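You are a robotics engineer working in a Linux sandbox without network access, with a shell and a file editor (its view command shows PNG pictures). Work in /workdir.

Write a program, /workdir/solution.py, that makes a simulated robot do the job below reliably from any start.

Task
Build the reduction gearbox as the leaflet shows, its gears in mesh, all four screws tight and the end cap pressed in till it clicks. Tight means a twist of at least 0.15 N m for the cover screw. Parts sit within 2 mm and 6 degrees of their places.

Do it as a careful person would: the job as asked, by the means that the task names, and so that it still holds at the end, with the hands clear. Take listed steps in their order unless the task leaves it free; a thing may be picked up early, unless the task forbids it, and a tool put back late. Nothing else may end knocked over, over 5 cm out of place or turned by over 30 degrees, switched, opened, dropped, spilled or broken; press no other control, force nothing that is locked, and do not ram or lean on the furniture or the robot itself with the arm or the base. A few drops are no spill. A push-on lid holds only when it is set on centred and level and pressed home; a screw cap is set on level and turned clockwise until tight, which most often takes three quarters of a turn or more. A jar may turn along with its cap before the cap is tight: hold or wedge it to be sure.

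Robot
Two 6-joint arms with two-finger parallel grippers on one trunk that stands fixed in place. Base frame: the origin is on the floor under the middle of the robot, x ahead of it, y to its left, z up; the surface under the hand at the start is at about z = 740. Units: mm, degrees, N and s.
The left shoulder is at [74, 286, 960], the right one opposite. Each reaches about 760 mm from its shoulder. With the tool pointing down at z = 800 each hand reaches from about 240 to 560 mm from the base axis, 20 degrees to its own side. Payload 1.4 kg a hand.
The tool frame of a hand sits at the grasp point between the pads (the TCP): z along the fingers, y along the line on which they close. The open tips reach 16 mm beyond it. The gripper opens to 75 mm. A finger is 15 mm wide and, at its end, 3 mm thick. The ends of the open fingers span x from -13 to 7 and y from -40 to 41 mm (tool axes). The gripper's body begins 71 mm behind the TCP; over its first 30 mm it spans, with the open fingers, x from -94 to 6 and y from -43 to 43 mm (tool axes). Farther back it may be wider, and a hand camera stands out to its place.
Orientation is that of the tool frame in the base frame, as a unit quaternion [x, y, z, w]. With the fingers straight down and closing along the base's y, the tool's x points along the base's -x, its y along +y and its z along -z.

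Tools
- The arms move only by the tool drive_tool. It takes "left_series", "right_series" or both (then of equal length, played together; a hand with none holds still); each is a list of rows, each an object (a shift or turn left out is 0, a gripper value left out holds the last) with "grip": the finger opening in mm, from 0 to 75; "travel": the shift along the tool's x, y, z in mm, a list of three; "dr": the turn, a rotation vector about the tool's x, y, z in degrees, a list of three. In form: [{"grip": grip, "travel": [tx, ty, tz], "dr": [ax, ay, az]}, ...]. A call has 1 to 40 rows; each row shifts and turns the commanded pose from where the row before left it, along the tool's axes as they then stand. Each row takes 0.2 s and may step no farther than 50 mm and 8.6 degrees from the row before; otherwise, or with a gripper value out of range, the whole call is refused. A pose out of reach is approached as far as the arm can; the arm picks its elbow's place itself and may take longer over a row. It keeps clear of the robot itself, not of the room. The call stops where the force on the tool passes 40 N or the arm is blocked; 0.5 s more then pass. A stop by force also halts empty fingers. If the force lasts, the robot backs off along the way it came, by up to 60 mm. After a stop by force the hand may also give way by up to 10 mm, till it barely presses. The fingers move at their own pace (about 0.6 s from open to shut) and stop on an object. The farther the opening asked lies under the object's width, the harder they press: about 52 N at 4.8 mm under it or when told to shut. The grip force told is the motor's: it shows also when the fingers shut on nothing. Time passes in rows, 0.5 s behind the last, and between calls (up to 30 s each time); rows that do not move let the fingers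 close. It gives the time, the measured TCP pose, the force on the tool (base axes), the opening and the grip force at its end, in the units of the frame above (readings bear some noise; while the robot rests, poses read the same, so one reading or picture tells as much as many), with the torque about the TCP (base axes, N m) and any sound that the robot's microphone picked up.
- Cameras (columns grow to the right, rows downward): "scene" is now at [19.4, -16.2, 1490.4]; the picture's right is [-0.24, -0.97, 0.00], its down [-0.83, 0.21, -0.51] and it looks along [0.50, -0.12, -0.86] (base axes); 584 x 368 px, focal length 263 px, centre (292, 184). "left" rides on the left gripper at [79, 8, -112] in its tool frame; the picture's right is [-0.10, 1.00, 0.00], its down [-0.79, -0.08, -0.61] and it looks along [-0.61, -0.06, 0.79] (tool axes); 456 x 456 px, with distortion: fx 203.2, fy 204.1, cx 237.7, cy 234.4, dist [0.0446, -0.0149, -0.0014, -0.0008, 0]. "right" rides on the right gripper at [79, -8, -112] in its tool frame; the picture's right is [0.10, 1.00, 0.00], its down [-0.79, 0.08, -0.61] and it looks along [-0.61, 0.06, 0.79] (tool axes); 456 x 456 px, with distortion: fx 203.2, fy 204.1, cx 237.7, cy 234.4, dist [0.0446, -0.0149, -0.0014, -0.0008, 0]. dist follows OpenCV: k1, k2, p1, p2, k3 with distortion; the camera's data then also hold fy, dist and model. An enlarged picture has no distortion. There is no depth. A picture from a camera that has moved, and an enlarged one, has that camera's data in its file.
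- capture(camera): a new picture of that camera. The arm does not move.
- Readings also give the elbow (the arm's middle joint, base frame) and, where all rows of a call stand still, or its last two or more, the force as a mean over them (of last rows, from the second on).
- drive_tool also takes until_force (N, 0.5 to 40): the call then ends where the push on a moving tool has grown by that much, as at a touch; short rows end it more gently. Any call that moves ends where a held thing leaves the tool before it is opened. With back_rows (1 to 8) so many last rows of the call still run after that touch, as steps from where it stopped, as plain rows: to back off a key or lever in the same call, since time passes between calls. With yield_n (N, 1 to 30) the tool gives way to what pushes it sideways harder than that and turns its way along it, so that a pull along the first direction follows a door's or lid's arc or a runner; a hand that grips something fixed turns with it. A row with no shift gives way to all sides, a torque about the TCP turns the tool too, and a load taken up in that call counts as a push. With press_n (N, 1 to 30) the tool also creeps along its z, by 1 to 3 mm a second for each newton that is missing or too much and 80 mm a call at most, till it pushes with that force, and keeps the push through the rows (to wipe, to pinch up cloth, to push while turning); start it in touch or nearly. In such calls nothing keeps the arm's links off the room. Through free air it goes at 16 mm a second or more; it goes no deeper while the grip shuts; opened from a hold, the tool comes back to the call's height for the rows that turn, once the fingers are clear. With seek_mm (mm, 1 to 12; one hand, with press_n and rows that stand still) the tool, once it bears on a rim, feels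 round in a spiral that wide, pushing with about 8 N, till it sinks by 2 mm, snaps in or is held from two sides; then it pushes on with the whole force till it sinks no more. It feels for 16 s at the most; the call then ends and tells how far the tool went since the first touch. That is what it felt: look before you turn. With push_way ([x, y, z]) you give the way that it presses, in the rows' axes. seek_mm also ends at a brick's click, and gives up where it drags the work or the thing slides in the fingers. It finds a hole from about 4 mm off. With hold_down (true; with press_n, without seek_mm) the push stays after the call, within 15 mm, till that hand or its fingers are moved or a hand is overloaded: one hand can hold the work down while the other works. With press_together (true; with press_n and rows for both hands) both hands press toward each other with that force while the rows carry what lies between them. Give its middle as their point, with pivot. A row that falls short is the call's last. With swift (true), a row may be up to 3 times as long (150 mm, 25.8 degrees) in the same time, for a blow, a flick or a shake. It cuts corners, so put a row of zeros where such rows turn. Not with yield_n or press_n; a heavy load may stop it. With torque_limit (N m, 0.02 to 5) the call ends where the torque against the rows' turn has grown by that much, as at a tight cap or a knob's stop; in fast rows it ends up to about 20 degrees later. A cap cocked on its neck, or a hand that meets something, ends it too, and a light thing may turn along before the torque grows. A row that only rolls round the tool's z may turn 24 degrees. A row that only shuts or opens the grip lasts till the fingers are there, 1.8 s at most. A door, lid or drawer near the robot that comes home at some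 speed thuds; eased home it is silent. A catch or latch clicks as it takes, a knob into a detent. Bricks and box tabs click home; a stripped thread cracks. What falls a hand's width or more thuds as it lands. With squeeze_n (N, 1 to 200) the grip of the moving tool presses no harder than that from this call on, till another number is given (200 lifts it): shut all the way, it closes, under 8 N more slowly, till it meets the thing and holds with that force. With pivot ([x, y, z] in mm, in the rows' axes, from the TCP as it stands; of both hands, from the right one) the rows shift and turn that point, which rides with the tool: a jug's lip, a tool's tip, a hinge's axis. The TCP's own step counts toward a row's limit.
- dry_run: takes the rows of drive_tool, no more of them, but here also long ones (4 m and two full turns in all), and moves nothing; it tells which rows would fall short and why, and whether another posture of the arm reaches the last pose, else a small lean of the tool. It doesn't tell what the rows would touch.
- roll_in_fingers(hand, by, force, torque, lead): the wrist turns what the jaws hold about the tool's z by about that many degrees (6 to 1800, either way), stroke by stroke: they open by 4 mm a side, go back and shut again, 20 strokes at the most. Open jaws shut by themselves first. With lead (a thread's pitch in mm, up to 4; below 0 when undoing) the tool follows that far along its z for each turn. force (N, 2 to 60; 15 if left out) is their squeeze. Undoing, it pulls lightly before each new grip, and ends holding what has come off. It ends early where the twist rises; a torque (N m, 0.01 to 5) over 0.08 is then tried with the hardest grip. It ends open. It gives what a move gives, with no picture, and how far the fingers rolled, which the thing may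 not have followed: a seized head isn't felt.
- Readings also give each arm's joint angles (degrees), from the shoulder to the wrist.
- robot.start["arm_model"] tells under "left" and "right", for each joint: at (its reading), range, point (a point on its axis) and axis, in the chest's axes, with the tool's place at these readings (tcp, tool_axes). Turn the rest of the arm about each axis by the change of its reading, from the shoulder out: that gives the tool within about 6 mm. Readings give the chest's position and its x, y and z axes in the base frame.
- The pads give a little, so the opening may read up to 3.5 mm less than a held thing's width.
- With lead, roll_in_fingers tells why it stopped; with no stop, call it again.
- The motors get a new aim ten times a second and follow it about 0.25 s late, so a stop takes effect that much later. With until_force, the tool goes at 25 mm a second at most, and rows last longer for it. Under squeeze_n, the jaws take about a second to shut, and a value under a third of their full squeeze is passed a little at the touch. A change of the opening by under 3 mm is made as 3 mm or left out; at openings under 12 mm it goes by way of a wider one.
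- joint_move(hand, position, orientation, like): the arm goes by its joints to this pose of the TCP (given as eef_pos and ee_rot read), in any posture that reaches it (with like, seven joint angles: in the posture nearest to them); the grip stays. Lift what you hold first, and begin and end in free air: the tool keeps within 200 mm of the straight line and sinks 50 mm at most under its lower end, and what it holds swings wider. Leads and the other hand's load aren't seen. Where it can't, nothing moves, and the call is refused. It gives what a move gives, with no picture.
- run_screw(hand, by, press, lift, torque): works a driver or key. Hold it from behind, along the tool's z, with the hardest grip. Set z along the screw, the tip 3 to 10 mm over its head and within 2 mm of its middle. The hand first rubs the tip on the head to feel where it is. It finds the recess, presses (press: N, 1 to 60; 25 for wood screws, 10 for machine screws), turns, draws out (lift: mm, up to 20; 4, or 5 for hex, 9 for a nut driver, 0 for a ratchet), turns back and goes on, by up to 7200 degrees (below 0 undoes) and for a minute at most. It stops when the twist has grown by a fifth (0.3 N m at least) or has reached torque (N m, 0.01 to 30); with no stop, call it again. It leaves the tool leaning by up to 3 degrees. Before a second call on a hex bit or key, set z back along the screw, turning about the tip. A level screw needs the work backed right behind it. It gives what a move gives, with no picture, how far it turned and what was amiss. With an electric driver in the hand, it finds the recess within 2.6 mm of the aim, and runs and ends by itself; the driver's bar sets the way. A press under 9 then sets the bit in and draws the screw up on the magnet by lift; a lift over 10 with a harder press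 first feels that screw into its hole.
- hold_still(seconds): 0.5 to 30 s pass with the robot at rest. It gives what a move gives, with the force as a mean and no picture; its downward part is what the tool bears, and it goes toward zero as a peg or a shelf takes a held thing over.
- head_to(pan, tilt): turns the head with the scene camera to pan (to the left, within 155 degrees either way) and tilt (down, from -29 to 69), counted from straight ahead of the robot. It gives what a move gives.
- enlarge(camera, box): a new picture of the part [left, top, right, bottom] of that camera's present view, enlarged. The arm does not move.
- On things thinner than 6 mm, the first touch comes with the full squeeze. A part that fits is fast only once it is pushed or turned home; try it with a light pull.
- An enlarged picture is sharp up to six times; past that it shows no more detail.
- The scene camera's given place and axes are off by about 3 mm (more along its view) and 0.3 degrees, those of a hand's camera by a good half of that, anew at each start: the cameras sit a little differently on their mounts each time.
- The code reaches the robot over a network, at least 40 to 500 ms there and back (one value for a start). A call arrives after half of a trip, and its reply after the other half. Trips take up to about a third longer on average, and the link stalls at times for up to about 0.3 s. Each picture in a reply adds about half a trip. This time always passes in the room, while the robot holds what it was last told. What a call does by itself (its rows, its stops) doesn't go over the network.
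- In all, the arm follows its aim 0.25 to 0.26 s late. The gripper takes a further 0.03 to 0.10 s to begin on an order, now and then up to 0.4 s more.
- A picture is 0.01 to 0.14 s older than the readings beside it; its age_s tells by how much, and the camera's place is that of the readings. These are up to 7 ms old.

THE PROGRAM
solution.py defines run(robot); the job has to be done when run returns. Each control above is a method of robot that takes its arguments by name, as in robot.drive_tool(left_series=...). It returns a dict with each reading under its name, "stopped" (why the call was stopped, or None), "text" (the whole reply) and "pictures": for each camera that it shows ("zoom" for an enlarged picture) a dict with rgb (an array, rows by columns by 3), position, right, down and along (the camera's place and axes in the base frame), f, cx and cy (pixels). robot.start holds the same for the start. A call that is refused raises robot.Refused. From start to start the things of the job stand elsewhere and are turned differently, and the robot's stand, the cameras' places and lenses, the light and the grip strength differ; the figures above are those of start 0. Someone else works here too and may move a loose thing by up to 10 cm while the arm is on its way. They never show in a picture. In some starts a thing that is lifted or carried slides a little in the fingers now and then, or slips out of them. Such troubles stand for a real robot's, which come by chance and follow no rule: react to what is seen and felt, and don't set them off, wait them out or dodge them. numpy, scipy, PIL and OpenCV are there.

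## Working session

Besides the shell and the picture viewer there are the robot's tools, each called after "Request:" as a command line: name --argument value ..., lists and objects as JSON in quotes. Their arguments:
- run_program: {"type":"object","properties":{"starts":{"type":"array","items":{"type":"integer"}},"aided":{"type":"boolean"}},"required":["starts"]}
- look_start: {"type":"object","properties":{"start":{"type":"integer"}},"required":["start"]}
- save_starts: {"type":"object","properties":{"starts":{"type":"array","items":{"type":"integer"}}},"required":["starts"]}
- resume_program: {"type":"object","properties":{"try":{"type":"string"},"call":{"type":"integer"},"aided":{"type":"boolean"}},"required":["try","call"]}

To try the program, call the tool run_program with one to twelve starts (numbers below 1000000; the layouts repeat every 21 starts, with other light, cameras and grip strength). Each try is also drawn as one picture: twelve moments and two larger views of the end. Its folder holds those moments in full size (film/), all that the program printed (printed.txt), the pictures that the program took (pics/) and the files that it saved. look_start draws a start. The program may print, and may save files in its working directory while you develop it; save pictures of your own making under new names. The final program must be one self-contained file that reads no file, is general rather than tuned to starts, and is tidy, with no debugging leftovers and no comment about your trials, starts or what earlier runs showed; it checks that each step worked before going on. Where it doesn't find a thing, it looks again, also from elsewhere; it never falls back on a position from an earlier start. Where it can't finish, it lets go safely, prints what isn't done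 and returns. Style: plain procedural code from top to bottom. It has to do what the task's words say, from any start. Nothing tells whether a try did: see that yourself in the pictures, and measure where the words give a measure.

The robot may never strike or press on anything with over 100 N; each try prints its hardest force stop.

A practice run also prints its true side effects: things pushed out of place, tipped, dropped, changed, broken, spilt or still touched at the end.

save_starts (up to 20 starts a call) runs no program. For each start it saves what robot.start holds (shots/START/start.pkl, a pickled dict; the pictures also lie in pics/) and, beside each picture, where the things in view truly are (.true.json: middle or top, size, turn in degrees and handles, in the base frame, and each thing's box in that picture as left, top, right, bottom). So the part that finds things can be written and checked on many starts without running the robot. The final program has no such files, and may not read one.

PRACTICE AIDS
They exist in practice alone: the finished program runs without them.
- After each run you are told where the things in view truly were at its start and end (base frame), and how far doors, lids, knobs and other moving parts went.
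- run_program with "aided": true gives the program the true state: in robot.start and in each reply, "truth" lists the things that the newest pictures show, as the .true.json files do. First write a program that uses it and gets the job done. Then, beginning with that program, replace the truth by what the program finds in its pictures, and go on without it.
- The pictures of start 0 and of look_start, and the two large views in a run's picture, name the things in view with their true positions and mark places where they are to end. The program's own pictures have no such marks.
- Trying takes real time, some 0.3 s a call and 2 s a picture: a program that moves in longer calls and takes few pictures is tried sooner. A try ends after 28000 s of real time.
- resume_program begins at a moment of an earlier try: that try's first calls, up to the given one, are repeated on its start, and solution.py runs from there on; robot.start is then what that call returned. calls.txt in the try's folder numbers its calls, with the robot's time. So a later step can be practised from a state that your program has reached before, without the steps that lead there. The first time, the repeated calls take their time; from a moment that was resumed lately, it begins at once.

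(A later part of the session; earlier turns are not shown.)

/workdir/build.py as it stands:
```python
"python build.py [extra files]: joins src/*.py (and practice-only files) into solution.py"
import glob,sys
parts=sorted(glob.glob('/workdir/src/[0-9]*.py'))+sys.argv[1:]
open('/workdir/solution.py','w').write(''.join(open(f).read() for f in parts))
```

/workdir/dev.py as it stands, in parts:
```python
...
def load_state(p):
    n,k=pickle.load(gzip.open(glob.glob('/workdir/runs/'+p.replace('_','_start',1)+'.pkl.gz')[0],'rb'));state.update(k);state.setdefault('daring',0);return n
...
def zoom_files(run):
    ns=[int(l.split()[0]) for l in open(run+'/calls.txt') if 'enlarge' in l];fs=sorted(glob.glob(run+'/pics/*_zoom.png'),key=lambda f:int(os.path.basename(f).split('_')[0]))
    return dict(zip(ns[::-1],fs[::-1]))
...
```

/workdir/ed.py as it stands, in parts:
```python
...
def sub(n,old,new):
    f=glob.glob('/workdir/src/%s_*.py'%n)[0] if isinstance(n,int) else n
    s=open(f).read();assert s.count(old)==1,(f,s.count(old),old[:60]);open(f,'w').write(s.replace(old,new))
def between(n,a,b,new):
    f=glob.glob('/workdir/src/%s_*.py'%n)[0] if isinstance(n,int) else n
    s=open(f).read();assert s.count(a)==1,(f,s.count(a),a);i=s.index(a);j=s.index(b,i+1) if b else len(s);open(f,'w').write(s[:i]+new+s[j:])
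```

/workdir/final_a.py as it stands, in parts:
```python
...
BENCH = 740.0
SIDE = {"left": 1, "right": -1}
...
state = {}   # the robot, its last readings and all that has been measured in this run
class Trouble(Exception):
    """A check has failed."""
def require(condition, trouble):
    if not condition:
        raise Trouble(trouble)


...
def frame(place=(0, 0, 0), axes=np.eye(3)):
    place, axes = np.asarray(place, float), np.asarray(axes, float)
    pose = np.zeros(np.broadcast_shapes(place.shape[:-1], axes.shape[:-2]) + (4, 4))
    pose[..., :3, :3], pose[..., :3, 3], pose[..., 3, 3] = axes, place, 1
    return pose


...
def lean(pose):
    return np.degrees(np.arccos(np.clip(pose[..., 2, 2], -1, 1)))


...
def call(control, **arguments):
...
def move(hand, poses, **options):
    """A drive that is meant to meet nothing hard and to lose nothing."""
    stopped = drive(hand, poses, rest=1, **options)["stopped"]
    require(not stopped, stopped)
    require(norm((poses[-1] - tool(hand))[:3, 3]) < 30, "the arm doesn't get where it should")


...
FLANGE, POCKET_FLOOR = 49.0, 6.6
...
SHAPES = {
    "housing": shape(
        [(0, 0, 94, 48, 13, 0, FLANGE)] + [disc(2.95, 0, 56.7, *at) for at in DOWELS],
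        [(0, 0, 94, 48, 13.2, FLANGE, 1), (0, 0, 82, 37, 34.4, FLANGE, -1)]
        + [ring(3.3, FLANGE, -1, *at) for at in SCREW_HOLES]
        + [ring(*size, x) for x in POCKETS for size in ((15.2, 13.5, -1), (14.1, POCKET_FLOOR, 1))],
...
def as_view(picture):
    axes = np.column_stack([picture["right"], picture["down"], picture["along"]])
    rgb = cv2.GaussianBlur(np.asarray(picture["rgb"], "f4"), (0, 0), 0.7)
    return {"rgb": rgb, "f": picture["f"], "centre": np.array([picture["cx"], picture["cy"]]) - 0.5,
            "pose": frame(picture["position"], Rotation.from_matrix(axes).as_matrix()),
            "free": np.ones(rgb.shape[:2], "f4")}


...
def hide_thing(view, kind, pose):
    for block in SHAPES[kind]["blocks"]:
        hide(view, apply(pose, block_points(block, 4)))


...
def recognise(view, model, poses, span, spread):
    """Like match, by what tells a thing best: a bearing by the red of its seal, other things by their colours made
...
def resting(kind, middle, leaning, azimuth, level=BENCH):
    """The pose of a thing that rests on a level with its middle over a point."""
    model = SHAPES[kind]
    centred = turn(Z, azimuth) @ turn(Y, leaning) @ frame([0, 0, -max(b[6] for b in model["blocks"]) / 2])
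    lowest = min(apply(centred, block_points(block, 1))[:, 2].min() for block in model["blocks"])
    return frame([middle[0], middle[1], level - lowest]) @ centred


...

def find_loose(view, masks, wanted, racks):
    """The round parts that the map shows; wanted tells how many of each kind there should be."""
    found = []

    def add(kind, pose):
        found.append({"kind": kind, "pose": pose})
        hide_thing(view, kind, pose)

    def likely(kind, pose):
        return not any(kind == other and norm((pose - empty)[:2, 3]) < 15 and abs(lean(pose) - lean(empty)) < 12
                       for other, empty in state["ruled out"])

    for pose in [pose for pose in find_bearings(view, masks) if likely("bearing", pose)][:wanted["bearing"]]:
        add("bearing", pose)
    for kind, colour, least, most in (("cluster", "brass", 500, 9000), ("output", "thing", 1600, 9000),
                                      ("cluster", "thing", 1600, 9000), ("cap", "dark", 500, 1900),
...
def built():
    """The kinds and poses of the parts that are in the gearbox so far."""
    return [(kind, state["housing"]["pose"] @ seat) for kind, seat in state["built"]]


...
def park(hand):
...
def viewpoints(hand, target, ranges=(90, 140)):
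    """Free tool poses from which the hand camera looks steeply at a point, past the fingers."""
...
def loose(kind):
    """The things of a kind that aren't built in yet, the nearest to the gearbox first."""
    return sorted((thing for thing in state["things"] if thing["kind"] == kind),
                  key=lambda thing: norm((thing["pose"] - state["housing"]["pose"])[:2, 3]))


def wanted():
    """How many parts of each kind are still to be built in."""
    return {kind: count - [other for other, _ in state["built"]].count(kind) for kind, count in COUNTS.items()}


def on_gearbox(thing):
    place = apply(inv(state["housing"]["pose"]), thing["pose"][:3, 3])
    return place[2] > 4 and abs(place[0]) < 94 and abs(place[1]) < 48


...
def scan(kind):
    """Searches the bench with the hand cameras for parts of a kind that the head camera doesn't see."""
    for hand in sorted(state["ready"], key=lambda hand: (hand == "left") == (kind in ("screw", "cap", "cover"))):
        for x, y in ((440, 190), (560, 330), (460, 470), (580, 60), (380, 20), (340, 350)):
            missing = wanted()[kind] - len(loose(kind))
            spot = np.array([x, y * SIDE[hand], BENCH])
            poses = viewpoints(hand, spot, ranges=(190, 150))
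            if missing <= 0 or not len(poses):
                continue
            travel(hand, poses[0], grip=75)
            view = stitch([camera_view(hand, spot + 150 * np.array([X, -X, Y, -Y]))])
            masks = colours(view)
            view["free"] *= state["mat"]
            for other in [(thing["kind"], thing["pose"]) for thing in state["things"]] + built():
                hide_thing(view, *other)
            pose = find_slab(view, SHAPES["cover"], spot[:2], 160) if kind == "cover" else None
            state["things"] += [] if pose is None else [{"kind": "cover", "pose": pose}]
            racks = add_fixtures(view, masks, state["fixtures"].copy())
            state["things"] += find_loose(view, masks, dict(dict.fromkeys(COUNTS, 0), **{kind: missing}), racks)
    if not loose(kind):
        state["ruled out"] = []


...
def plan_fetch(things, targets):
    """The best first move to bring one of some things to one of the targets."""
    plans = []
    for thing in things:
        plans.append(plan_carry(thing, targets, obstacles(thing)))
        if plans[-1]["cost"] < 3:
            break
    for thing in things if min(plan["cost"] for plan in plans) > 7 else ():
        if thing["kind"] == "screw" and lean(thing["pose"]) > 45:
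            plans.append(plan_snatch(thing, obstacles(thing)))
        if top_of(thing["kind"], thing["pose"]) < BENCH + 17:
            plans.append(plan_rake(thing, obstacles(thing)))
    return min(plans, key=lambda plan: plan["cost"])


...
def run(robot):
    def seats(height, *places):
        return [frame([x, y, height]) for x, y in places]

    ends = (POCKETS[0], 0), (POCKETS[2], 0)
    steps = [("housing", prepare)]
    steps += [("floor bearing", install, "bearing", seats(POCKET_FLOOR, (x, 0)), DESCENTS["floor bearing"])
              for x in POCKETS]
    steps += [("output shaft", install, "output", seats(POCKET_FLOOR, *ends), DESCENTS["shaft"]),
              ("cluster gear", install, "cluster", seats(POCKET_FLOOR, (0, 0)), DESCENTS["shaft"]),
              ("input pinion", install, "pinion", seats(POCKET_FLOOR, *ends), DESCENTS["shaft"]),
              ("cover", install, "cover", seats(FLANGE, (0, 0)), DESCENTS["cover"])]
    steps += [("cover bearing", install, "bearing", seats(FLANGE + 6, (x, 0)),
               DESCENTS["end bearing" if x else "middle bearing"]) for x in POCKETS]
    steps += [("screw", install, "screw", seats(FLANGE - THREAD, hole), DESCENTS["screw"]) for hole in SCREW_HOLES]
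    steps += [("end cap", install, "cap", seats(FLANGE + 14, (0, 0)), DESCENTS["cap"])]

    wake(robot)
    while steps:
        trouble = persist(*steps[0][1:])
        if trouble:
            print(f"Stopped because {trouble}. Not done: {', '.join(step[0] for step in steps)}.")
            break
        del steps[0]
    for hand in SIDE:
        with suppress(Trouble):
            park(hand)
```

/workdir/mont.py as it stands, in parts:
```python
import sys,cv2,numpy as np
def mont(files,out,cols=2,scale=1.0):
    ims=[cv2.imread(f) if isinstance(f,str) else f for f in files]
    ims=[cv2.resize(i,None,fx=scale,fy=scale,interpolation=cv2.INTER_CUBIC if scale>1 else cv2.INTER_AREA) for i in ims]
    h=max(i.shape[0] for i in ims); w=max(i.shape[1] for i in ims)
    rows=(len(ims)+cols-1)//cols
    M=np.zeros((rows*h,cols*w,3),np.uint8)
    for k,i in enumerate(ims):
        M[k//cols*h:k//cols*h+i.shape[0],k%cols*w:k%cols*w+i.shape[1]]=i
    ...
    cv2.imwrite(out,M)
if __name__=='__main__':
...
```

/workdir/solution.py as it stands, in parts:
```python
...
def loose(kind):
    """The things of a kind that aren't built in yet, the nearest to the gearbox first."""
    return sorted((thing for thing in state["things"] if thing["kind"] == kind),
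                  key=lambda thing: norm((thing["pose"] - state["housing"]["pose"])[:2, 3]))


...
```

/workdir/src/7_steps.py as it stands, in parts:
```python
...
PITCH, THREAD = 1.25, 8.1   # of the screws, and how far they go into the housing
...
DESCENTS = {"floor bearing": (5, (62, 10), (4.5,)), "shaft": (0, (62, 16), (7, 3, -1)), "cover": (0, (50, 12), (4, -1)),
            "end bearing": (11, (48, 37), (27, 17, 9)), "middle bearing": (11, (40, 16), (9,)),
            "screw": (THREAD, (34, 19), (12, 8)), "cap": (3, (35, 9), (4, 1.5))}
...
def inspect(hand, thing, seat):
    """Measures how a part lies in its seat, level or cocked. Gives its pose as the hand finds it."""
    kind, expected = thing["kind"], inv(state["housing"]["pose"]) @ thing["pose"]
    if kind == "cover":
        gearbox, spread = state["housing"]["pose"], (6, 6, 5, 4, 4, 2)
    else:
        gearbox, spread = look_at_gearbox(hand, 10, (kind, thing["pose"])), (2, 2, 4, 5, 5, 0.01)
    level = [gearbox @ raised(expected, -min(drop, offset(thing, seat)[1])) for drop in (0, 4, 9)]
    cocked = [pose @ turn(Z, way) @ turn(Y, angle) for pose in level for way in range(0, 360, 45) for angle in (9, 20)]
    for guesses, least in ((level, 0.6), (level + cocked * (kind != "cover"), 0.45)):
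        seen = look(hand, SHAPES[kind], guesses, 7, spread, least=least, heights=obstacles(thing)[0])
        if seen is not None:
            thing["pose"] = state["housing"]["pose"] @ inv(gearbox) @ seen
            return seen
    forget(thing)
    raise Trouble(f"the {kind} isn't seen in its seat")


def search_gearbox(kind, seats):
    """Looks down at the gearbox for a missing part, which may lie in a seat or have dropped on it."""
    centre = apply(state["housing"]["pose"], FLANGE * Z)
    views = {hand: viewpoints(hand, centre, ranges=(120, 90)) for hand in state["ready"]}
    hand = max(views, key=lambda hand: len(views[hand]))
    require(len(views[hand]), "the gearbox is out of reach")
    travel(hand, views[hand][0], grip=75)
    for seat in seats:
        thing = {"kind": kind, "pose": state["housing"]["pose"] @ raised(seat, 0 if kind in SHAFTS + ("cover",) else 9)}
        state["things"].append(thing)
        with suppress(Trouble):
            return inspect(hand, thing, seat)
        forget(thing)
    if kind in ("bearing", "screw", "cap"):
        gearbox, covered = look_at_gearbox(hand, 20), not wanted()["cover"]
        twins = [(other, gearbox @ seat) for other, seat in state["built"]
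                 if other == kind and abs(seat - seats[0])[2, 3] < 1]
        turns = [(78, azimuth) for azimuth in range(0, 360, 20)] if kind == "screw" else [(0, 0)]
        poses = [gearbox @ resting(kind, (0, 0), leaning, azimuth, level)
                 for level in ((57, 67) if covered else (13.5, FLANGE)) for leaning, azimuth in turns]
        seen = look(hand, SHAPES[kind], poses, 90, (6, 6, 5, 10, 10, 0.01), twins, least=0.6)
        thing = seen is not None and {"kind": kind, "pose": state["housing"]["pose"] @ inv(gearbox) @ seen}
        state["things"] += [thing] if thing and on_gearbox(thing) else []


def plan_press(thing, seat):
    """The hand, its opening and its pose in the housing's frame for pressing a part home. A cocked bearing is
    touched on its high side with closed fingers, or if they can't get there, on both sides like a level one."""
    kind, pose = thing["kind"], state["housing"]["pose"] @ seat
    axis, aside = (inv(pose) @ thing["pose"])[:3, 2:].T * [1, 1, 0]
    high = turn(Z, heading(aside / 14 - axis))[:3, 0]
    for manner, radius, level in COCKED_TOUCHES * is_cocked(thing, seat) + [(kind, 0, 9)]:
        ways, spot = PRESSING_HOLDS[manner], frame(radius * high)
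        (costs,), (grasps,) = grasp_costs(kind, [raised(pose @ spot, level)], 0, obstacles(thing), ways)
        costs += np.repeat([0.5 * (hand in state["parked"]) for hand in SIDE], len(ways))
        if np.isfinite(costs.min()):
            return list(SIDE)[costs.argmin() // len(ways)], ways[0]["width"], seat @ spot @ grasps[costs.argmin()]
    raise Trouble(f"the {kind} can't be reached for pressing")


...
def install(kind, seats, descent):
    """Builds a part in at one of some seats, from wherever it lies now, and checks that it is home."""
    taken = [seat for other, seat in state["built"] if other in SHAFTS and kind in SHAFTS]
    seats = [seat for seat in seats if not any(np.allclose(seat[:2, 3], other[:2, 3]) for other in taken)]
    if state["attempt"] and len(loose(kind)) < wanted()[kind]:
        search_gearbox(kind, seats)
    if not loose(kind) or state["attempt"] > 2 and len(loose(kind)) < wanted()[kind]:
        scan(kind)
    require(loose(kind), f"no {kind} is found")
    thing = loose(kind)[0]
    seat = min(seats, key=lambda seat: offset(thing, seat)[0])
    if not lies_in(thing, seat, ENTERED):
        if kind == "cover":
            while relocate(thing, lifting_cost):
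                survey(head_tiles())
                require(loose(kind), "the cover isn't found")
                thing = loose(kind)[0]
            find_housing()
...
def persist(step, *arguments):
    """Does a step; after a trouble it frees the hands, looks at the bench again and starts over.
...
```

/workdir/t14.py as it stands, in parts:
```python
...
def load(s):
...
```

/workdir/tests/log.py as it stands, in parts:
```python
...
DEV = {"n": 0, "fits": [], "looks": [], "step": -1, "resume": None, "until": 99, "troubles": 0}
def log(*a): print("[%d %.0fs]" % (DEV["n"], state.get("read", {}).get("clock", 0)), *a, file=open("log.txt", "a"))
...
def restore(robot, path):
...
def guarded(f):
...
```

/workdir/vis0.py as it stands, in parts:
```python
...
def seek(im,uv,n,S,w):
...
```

View /workdir/v/a.png

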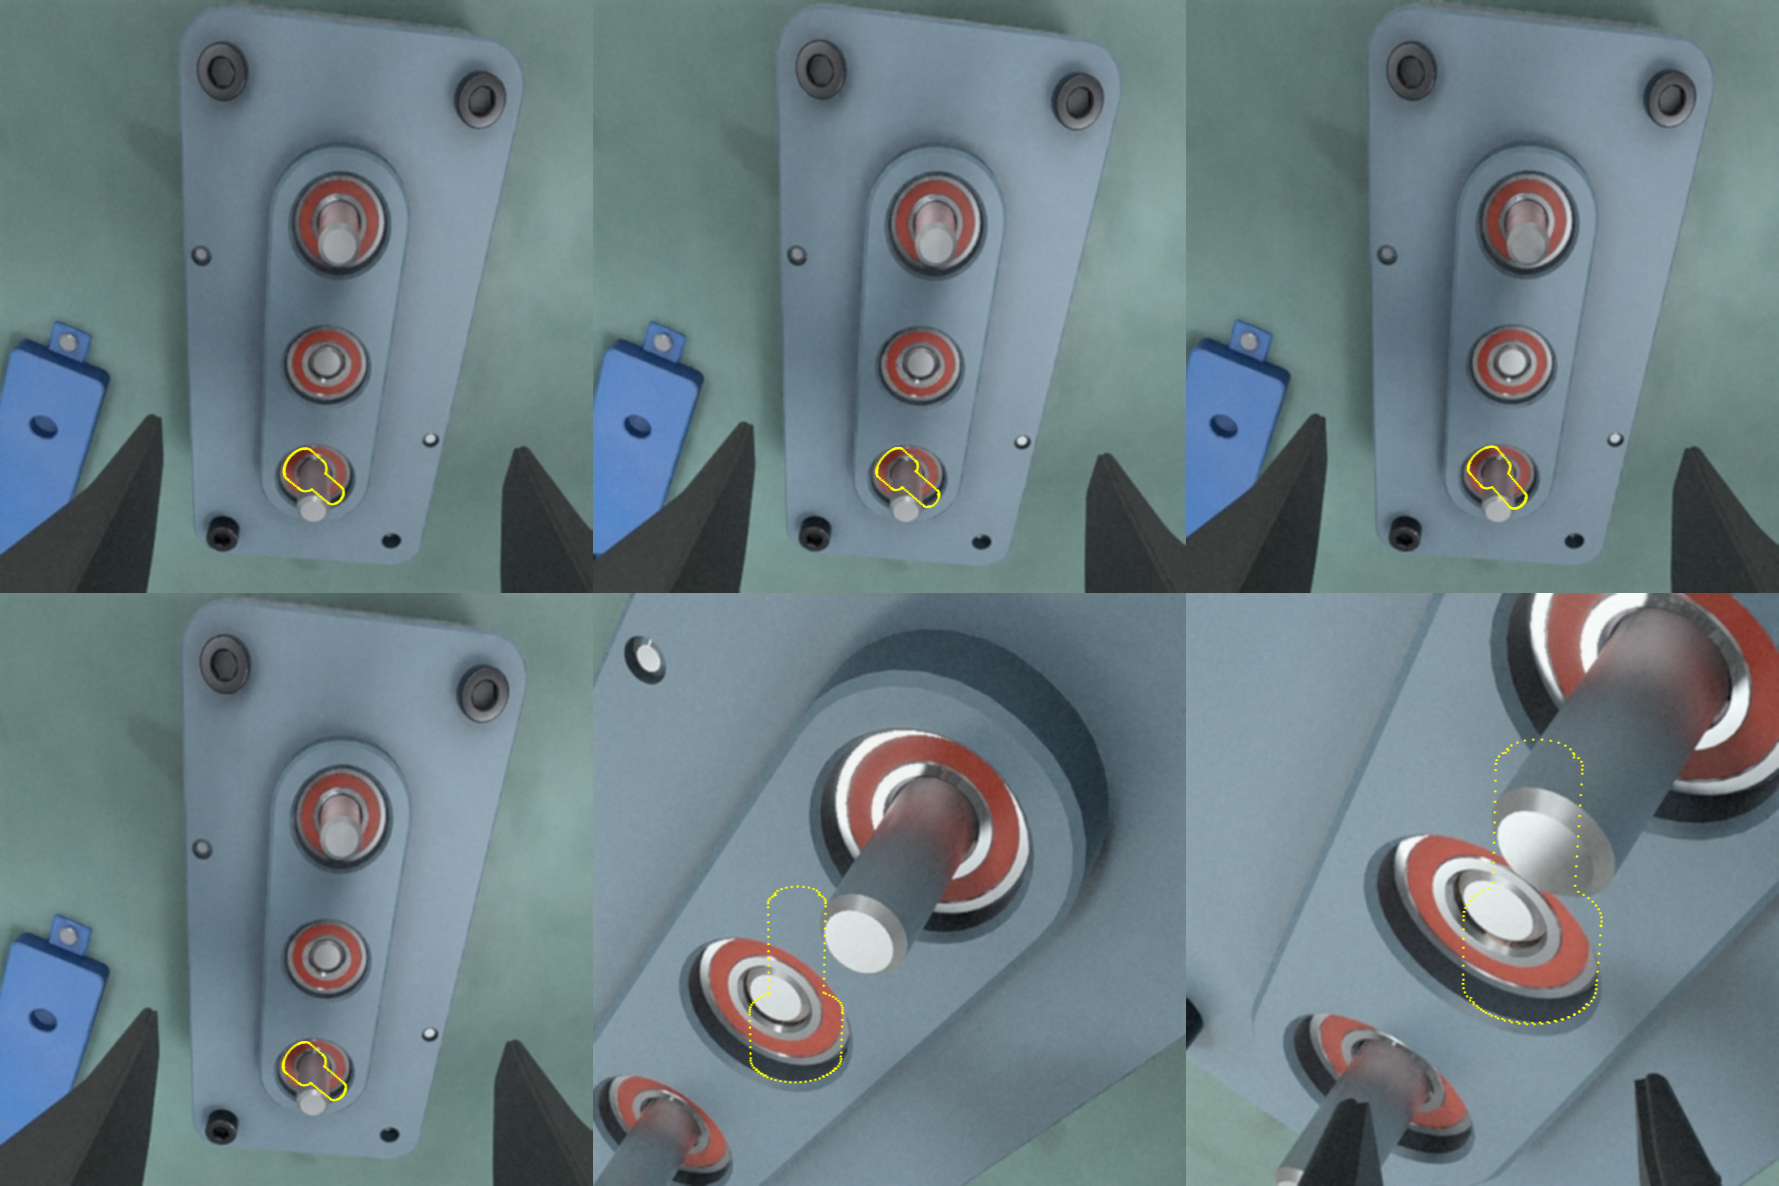

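```bash
cd /workdir; cat ed.py; cat > p1.py <<'E'
from ed import *
sub(6,'''        if thing["kind"] == "screw" and lean(thing["pose"]) > 45:
''','''        if thing["kind"] == "screw" and lean(thing["pose"]) > 45 and not on_gearbox(thing):
''')
sub(6,'''        if seen is not None:
            return seen
        call("hold_still", seconds=1)
''','''        if seen is not None and all(norm((seen - twin)[:3, 3]) > 6 for other, twin in built() if other == kind):
            return seen
        call("hold_still", seconds=1)
''')
sub(7,'''        twins = [(other, gearbox @ seat) for other, seat in state["built"]
                 if other == kind and abs(seat - seats[0])[2, 3] < 1]
''','''        alike = [(other, gearbox @ seat) for other, seat in state["built"]
                 if other in ("bearing", "screw") and (seat[2, 3] > POCKET_FLOOR) == covered]
''')
sub(7,'''(6, 6, 5, 10, 10, 0.01), twins, least=0.6)''','''(6, 6, 5, 10, 10, 0.01), alike, least=0.6)''')
sub(7,'''def plan_press(thing, seat):''','''def seek(kind, seats):
    """Searches for missing parts of a kind on the gearbox and on the bench, now here first and now there."""
    if state["attempt"] in (2, 4, 6):
        scan(kind)
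    if state["attempt"] and lacking(kind) and not any(map(on_gearbox, loose(kind))):
        search_gearbox(kind, seats)
    if not loose(kind):
        scan(kind)
    require(loose(kind), f"no {kind} is found")


def plan_press(thing, seat):''')
sub(7,'''    if state["attempt"] and len(loose(kind)) < wanted()[kind]:
        search_gearbox(kind, seats)
    if not loose(kind) or state["attempt"] > 2 and len(loose(kind)) < wanted()[kind]:
        scan(kind)
    require(loose(kind), f"no {kind} is found")
''','''    seek(kind, seats)
''')
sub(5,'''def on_gearbox(thing):''','''def lacking(kind):
    """How many parts of a kind are neither built in nor on the map."""
    return max(wanted()[kind] - len(loose(kind)), 0)


def on_gearbox(thing):''')
sub(5,'''            missing = wanted()[kind] - len(loose(kind))
            spot = np.array([x, y * SIDE[hand], BENCH])
            poses = viewpoints(hand, spot, ranges=(190, 150))
            if missing <= 0 or not len(poses):
                continue
''','''            spot, missing = np.array([x, y * SIDE[hand], BENCH]), lacking(kind)
            poses = viewpoints(hand, spot, ranges=(190, 150)) if missing else ()
            if not len(poses):
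                continue
''')
sub(1,'''    require(not stopped, stopped)
''','''    require(not stopped, f"a move has {stopped}")
''')
E
python p1.py; cat > t82.py <<'E'
from dev import *
run='/workdir/runs/061_start196'
load_state('061_196/rebuilt')
zf=zoom_files(run); F=pickle.load(open(run+'/fits.pkl','rb'))
ims=[]
for n in (41,84):
    g=[x for x in F if x[0]==n-1]; gearbox=max(g,key=lambda x:x[6])[5]
    b=[x for x in F if x[0]==n][0]
    rgb=cv2.imread(zf[n+796])[:,:,::-1].astype('f4')
    for kind in ('screw','cap'):
        view=dict(rgb=cv2.GaussianBlur(rgb,(0,0),.7),pose=b[2],f=b[3],centre=b[4],free=np.unpackbits(b[8])[:456*456].reshape(456,456).astype('f4'))
        for other,seat in state['built']:
            if other in ('bearing','screw') and seat[2,3]>POCKET_FLOOR: hide_thing(view,other,gearbox@seat)
        turns = [(78, azimuth) for azimuth in range(0, 360, 20)] if kind == "screw" else [(0, 0)]
        poses = [gearbox @ resting(kind, (0, 0), leaning, azimuth, level) for level in (57, 67) for leaning, azimuth in turns]
        t=time.time();p,q=recognise(view,SHAPES[kind],poses,90,(6,6,5,10,10,.01)); print(n,kind,q,(inv(gearbox)@p)[:3,3],time.time()-t)
E
python t82.py
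```

```text
"sub(file, old, new): exact single replacement in src/"
import glob
def sub(n,old,new):
    f=glob.glob('/workdir/src/%s_*.py'%n)[0] if isinstance(n,int) else n
    s=open(f).read();assert s.count(old)==1,(f,s.count(old),old[:60]);open(f,'w').write(s.replace(old,new))
def between(n,a,b,new):
    f=glob.glob('/workdir/src/%s_*.py'%n)[0] if isinstance(n,int) else n
    s=open(f).read();assert s.count(a)==1,(f,s.count(a),a);i=s.index(a);j=s.index(b,i+1) if b else len(s);open(f,'w').write(s[:i]+new+s[j:])
41 screw 0.515625 [  36.05 -104.47   56.76] 1.2069780826568604
41 cap 0.4563106796116505 [ 10.32 -87.82  70.3 ] 0.2578096389770508
84 screw 0.29365079365079366 [  6.45 -50.13  60.32] 1.2103140354156494
84 cap 0.43434343434343436 [ 12.38 -89.55  67.88] 0.23168611526489258
```

```bash
cd /workdir; cat > p2.py <<'E'
from ed import *
between(7,'def seek(kind, seats):','def plan_press(thing, seat):','')
sub(7,'''    seek(kind, seats)
''','''    if state["attempt"] and lacking(kind) and not any(map(on_gearbox, loose(kind))):
        search_gearbox(kind, seats)
    if not loose(kind) or state["attempt"] > 2 and lacking(kind):
        scan(kind)
    require(loose(kind), f"no {kind} is found")
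''')
sub(4,'''    def likely(kind, pose):
        return not any(kind == other and norm((pose - empty)[:2, 3]) < 15 and abs(lean(pose) - lean(empty)) < 12
                       for other, empty in state["ruled out"])

''','')
sub(4,'''def find_loose(view, masks, wanted, racks):''','''def likely(kind, pose):
    """Whether no hand camera has yet looked in vain for such a thing there."""
    return not any(kind == other and norm((pose - empty)[:2, 3]) < 15 and abs(lean(pose) - lean(empty)) < 12
                   for other, empty in state["ruled out"])


def find_loose(view, masks, wanted, racks):''')
sub(7,'''[thing] if thing and on_gearbox(thing) else []''','''[thing] if thing and on_gearbox(thing) and likely(kind, thing["pose"]) else []''')
sub(1,'''    require(not stopped, f"a move has {stopped}")
''','''    require(not stopped, stopped)
''')
sub(9,'''print(f"Stopped because {trouble}. Not done: {', '.join(step[0] for step in steps)}.")''','''print(f"Not done: {', '.join(step[0] for step in steps)}. The last trouble: {trouble}.")''')
E
python p2.py; diff -r src_bak11 src; cat > tests/e196b.py <<'E'


def run(robot):
    for c in SIDE: robot.capture(camera=c)
    restore(robot, "/workdir/runs/061_start196/rebuilt.pkl.gz"); DEV["n"] = 0
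    state["parked"] = {"left", "right"}
    call("head_to", pan=0, tilt=58)
    state["lens"]["scene"] = as_view(call("capture", camera="scene")["pictures"]["scene"])
    first = [True]
    def step(*a):
        if first: first.pop(); raise Trouble("test")
        install(*a)
    log(persist(step, "screw", [frame([80, 35, FLANGE - THREAD])], DESCENTS["screw"]))
    for hand in SIDE: park(hand)
run = guarded(run)
E
python build.py tests/log.py tests/e196b.py
```

```text
diff -r src_bak11/4_survey.py src/4_survey.py
201a202,207
> def likely(kind, pose):
>     """Whether no hand camera has yet looked in vain for such a thing there."""
>     return not any(kind == other and norm((pose - empty)[:2, 3]) < 15 and abs(lean(pose) - lean(empty)) < 12
>                    for other, empty in state["ruled out"])
> 
> 
209,212d214
< 
<     def likely(kind, pose):
<         return not any(kind == other and norm((pose - empty)[:2, 3]) < 15 and abs(lean(pose) - lean(empty)) < 12
<                        for other, empty in state["ruled out"])
diff -r src_bak11/5_motion.py src/5_motion.py
193a194,198
> def lacking(kind):
>     """How many parts of a kind are neither built in nor on the map."""
>     return max(wanted()[kind] - len(loose(kind)), 0)
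> 
> 
260,263c265,267
<             missing = wanted()[kind] - len(loose(kind))
<             spot = np.array([x, y * SIDE[hand], BENCH])
<             poses = viewpoints(hand, spot, ranges=(190, 150))
<             if missing <= 0 or not len(poses):
---
>             spot, missing = np.array([x, y * SIDE[hand], BENCH]), lacking(kind)
>             poses = viewpoints(hand, spot, ranges=(190, 150)) if missing else ()
>             if not len(poses):
diff -r src_bak11/6_grasps.py src/6_grasps.py
335c335
<         if seen is not None:
---
>         if seen is not None and all(norm((seen - twin)[:3, 3]) > 6 for other, twin in built() if other == kind):
430c430
<         if thing["kind"] == "screw" and lean(thing["pose"]) > 45:
---
>         if thing["kind"] == "screw" and lean(thing["pose"]) > 45 and not on_gearbox(thing):
diff -r src_bak11/7_steps.py src/7_steps.py
141,142c141,142
<         twins = [(other, gearbox @ seat) for other, seat in state["built"]
<                  if other == kind and abs(seat - seats[0])[2, 3] < 1]
---
>         alike = [(other, gearbox @ seat) for other, seat in state["built"]
>                  if other in ("bearing", "screw") and (seat[2, 3] > POCKET_FLOOR) == covered]
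146c146
<         seen = look(hand, SHAPES[kind], poses, 90, (6, 6, 5, 10, 10, 0.01), twins, least=0.6)
---
>         seen = look(hand, SHAPES[kind], poses, 90, (6, 6, 5, 10, 10, 0.01), alike, least=0.6)
148c148
<         state["things"] += [thing] if thing and on_gearbox(thing) else []
---
>         state["things"] += [thing] if thing and on_gearbox(thing) and likely(kind, thing["pose"]) else []
277c277
<     if state["attempt"] and len(loose(kind)) < wanted()[kind]:
---
>     if state["attempt"] and lacking(kind) and not any(map(on_gearbox, loose(kind))):
279c279
<     if not loose(kind) or state["attempt"] > 2 and len(loose(kind)) < wanted()[kind]:
---
>     if not loose(kind) or state["attempt"] > 2 and lacking(kind):
diff -r src_bak11/9_run.py src/9_run.py
24c24
<             print(f"Stopped because {trouble}. Not done: {', '.join(step[0] for step in steps)}.")
---
>             print(f"Not done: {', '.join(step[0] for step in steps)}. The last trouble: {trouble}.")
```

Request:
resume_program --try "059_start196" --call 794

```text
start 196: the program ran to its end; ended at 2114 s after 136 calls; force stops 0; side effects: none; picture: runs/062_start196/film.png
truly, at the start (base frame, mm): gearbox housing middle [486.0, -152.0, 769.0], turned -103.0 degrees; sealed bearing middle [370.0, -7.0, 744.0], turned -110.0 degrees; sealed bearing middle [502.0, 108.0, 744.0], turned 61.0 degrees; sealed bearing middle [312.0, 62.0, 744.0], turned -163.0 degrees; sealed bearing middle [332.0, -83.0, 744.0], turned 28.0 degrees; sealed bearing middle [312.0, 237.0, 744.0], turned 97.0 degrees; sealed bearing middle [452.0, 269.0, 744.0], turned 116.0 degrees; output shaft middle [405.0, 86.0, 780.0], turned -178.0 degrees; cluster gear shaft middle [352.0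, -96.0, 768.0], turned -64.0 degrees; input pinion shaft middle [584.0, 204.0, 780.0], turned -177.0 degrees; gearbox cover middle [554.0, -372.0, 749.0], turned 102.0 degrees; end cap middle [654.0, -175.0, 746.0], turned 133.0 degrees; cover screw middle [443.0, -300.0, 745.0], turned -74.0 degrees; cover screw middle [427.0, -343.0, 745.0], turned 79.0 degrees; cover screw middle [460.0, -419.0, 745.0], turned -43.0 degrees; cover screw middle [506.0, -535.0, 745.0], turned -97.0 degrees
truly, at the end (base frame, mm): gearbox housing middle [459.0, -65.0, 769.0], turned -70.0 degrees; sealed bearing middle [474.0, -107.0, 800.0], turned 171.0 degrees; sealed bearing middle [443.0, -22.0, 800.0], turned 87.0 degrees; sealed bearing middle [458.0, -65.0, 800.0], turned 73.0 degrees; output shaft middle [475.0, -107.0, 788.0], turned 171.0 degrees; input pinion shaft middle [443.0, -22.0, 788.0], turned 172.0 degrees; gearbox cover middle [459.0, -65.0, 799.0], turned -70.0 degrees; end cap middle [654.0, -175.0, 746.0], turned 133.0 degrees; cover screw middle [398.0, -2.0, 794.0], turned 99.0 degrees; red hex key middle [440.0, -490.0, 796.0], turned -90.0 degrees
```

```bash
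cd /workdir; cp final_a.py solution.py; d=$(ls -d runs/* | tail -1); echo $d; grep -v "stroke \|look . screw q 0.[89]" $d/log.txt | cut -c1-220 | head -90
```

```text
runs/062_start196
[2 1791s] ==== STEP 0 screw
[2 1791s] TROUBLE test < ['step', 'persist', 'run', 'run']
[8 1791s]  SURVEY 19s yaw 108.9 hou[466 -74] cap[ 655 -187]
[8 1791s]  SCAN gearbox screw
[10 1820s]    look r gearbox q 0.92 [ 0.8  0.5  0.3 -0.6 -0.5  0.1]
[11 1820s]    look r screw q 0.22 None
[12 1820s]    look r screw q 0.28 None
[12 1820s] TROUBLE the screw isn't seen in its seat < ['inspect', 'search_gearbox', 'install', 'f', 'step', 'persist']
[13 1820s]    look r gearbox q 0.91 [ 0.6 -0.2  0.2 -0.4 -0.6 -0. ]
[14 1820s]    look r screw q 0.33 None
[14 1820s]  scanned []
[14 1820s]  SCAN screw
[20 1850s]  scanned [array([ 507., -554.,  742.])]
[20 1850s]  plan screw [ 507. -554.  742.] lean 76 left cost inf final w 13 gap 6 tilts -76 0 0.9s
[20 1850s]  SNATCH [ 507. -554.  743.] cost 5.19 right 24.000000000000004 [ 12.   0.  15. 127. 127.  -0.] [ 440. -312.]
[20 1850s]  RAKE plan [ 507. -554.  743.] cost inf
[20 1850s]  PICK screw right
[22 1860s]    look r screw q 0.74 [ 2.9 -0.3 -2.8 -0.3  0.2  0. ]
[24 1864s]    look r screw q 0.62 [ 2.3 -3.4  1.  -0.7 -1.1 -0. ]
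[26 1866s]    look r screw q 0.61 [ 1.2 -1.3 -0.7 -0.5 -0.8  0. ]
[28 1868s]    look r screw q 0.65 [-2.6  1.7  1.1  0.8  1.  -0. ]
[31 1872s]   picked 23.8 53.5 [-0.5  0.  -1.1  0.4 -0.3 -0.1]
[31 1872s]  SET DOWN [ 440. -312.  743.] lean 78
[34 1878s]   let go 23.8
[36 1881s]  plan screw [ 440. -312.  743.] lean 78 right cost 4.27 stage [ 452. -300.  743.] lean 78 w 13 gap 6 tilts 0 0 3.8s
[36 1881s]  PICK screw right
[40 1892s]    look r screw q 0.77 [ 1.2 -0.1 -0.3 -1.3 -1.7  1.9]
[42 1894s]    look r screw q 0.77 [ 0.7  0.1  0.1 -0.2 -0.1  0. ]
[44 1898s]   picked 11.6 53.1 [-0.2  0.  -0.7  0.1  0.1 -0.3]
[44 1898s]  SET DOWN [ 452. -300.  743.] lean 78
[46 1902s]    look r screw q 0.78 [-1.1 -0.1  0.9 -0.4  0.7  0. ]
[48 1906s]   let go 11.6
[50 1909s]  plan screw [ 452. -300.  743.] lean 78 right cost 1.85 final w 13 gap 6 tilts 36 -42 0.9s
[50 1909s]  PICK screw right
[56 1919s]   picked 11.6 53.1 [-0.1 -0.   0.6  0.2 -0.2 -0. ]
[56 1919s]    WIGGLE from [  31.5 -298.9  -86.2]
[58 1926s]    look r screw q 0.72 [-0.8  0.2  2.   0.  -0.  -0. ]
[59 1926s]    look r gearbox q 0.86 [1.8 0.8 1.9 0.3 0.3 0.2]
[60 1926s]    look r gearbox q 0.85 [ 0.1  0.3  2.3  0.4  0.2 -0.1]
[60 1926s]   aligned 34 [ 0.79  0.79 35.03] lean 0.5
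[61 1926s]    look r gearbox q 0.85 [-0.1  0.3  2.5  0.4  0.2  0. ]
[63 1945s]    look r gearbox q 0.84 [0.6 0.5 2.1 0.3 0.2 0.2]
[65 1952s]    look r gearbox q 0.84 [0.1 0.3 1.6 0.3 0.1 0.1]
[65 1952s]   aligned 19 [ 0.02  0.38 18.87] lean 0.4
[66 1960s]   sink 12 ok [-0.26 -0.39 13.12] lean 0.1 [0.0, -0.9, 0.6]
[67 1962s]   sink 8 ok [1.17 0.01 9.94] lean 0.7 [0.4, 1.9, 1.5]
[67 1962s]   let go 11.6
[69 1965s]   strokes right tilt 15 range 200
[71 1970s]    look r gearbox q 0.86 [-1.8 -0.7  0.5 -0.1 -0.2 -0.4]
[72 1970s]    look r screw q 0.77 [-0.9  0.1 -3.1  0.4  1.1  0. ]
[72 1970s]   INSPECT screw [79.75 34.77 49.32] lean 0.6
[75 1981s]    look r screw q 0.78 [-1.1  0.3 -0.1 -0.   0.  -0. ]
[80 1992s]    look r screw q 0.75 [ 0.9 -0.3 -0.1  0.  -0.   0. ]
[83 2000s]    look r screw q 0.76 [ 0.2 -0.5 -0.   0.1 -0.   0. ]
[88 2010s]    look r screw q 0.71 [ 0.2 -0.5 -0.1  0.   0.   0. ]
[93 2020s]    look r screw q 0.74 [-0.9  1.5 -0.1 -0.   0.  -0. ]
[97 2028s]    look r screw q 0.78 [ 0.2 -1.  -0.1  0.   0.   0. ]
[102 2038s]    look r screw q 0.79 [-0.5  0.7 -0.   0.   0.   0. ]
[107 2048s]    look r screw q 0.76 [-0.1  0.  -0.1 -0.   0.  -0. ]
[112 2058s]    look r screw q 0.69 [-0.2  0.  -0.   0.   0.  -0. ]
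[116 2067s]    look r screw q 0.78 [-0.2  0.1 -0.1  0.   0.  -0. ]
[119 2075s]    look r screw q 0.75 [-0.2  1.2  0.   0.  -0.  -0. ]
[122 2082s]    look r screw q 0.76 [ 0.2 -1.3 -0.1  0.  -0.  -0. ]
[124 2087s] STOP stopped in row 9 (right hand): the torque grew by the amount asked; the commanded pose is 
[129 2096s] STOP stopped in row 7 (right hand): the torque grew by the amount asked; the commanded pose is 
[132 2100s]    look r gearbox q 0.83 [ 0.6 -0.   1.2 -0.1 -0.3  0.1]
[133 2100s]   INSPECT screw [79.69 33.87 40.45] lean 1.4
[133 2100s] None
[134 2114s] END built 14 troubles 2
```

```bash
cd /workdir; cat > p3.py <<'E'
from ed import *
sub(5,'''    """The things of a kind that aren't built in yet, the nearest to the gearbox first."""
    return sorted((thing for thing in state["things"] if thing["kind"] == kind),
                  key=lambda thing: norm((thing["pose"] - state["housing"]["pose"])[:2, 3]))
''','''    """The things of a kind that aren't built in yet, those on the gearbox and then the nearest to it first."""
    return sorted((thing for thing in state["things"] if thing["kind"] == kind),
                  key=lambda thing: (not on_gearbox(thing), norm((thing["pose"] - state["housing"]["pose"])[:2, 3])))
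''')
E
python p3.py; python build.py; awk 'length>120' solution.py | wc -l; python -c "import ast;ast.parse(open('solution.py').read())"; grep -n "open(\|pickle\|DEV" solution.py; cp solution.py final_b.py; rm -rf src_bak12; cp -r src src_bak12; md5sum solution.py; python - <<'E'
from dev import *
load_state('053_191/step9'); print([t['pose'][:3,3].round() for t in loose('screw')], lacking('screw'), lacking('bearing'), likely('screw',np.eye(4)))
E
```

```text
0
13002cfc591698a3c5fd7c2e67c6ec2c  solution.py
[array([ 567., -125.,  743.]), array([ 404., -227.,  744.]), array([ 404., -271.,  744.]), array([ 330., -395.,  743.])] 0 0 True
```

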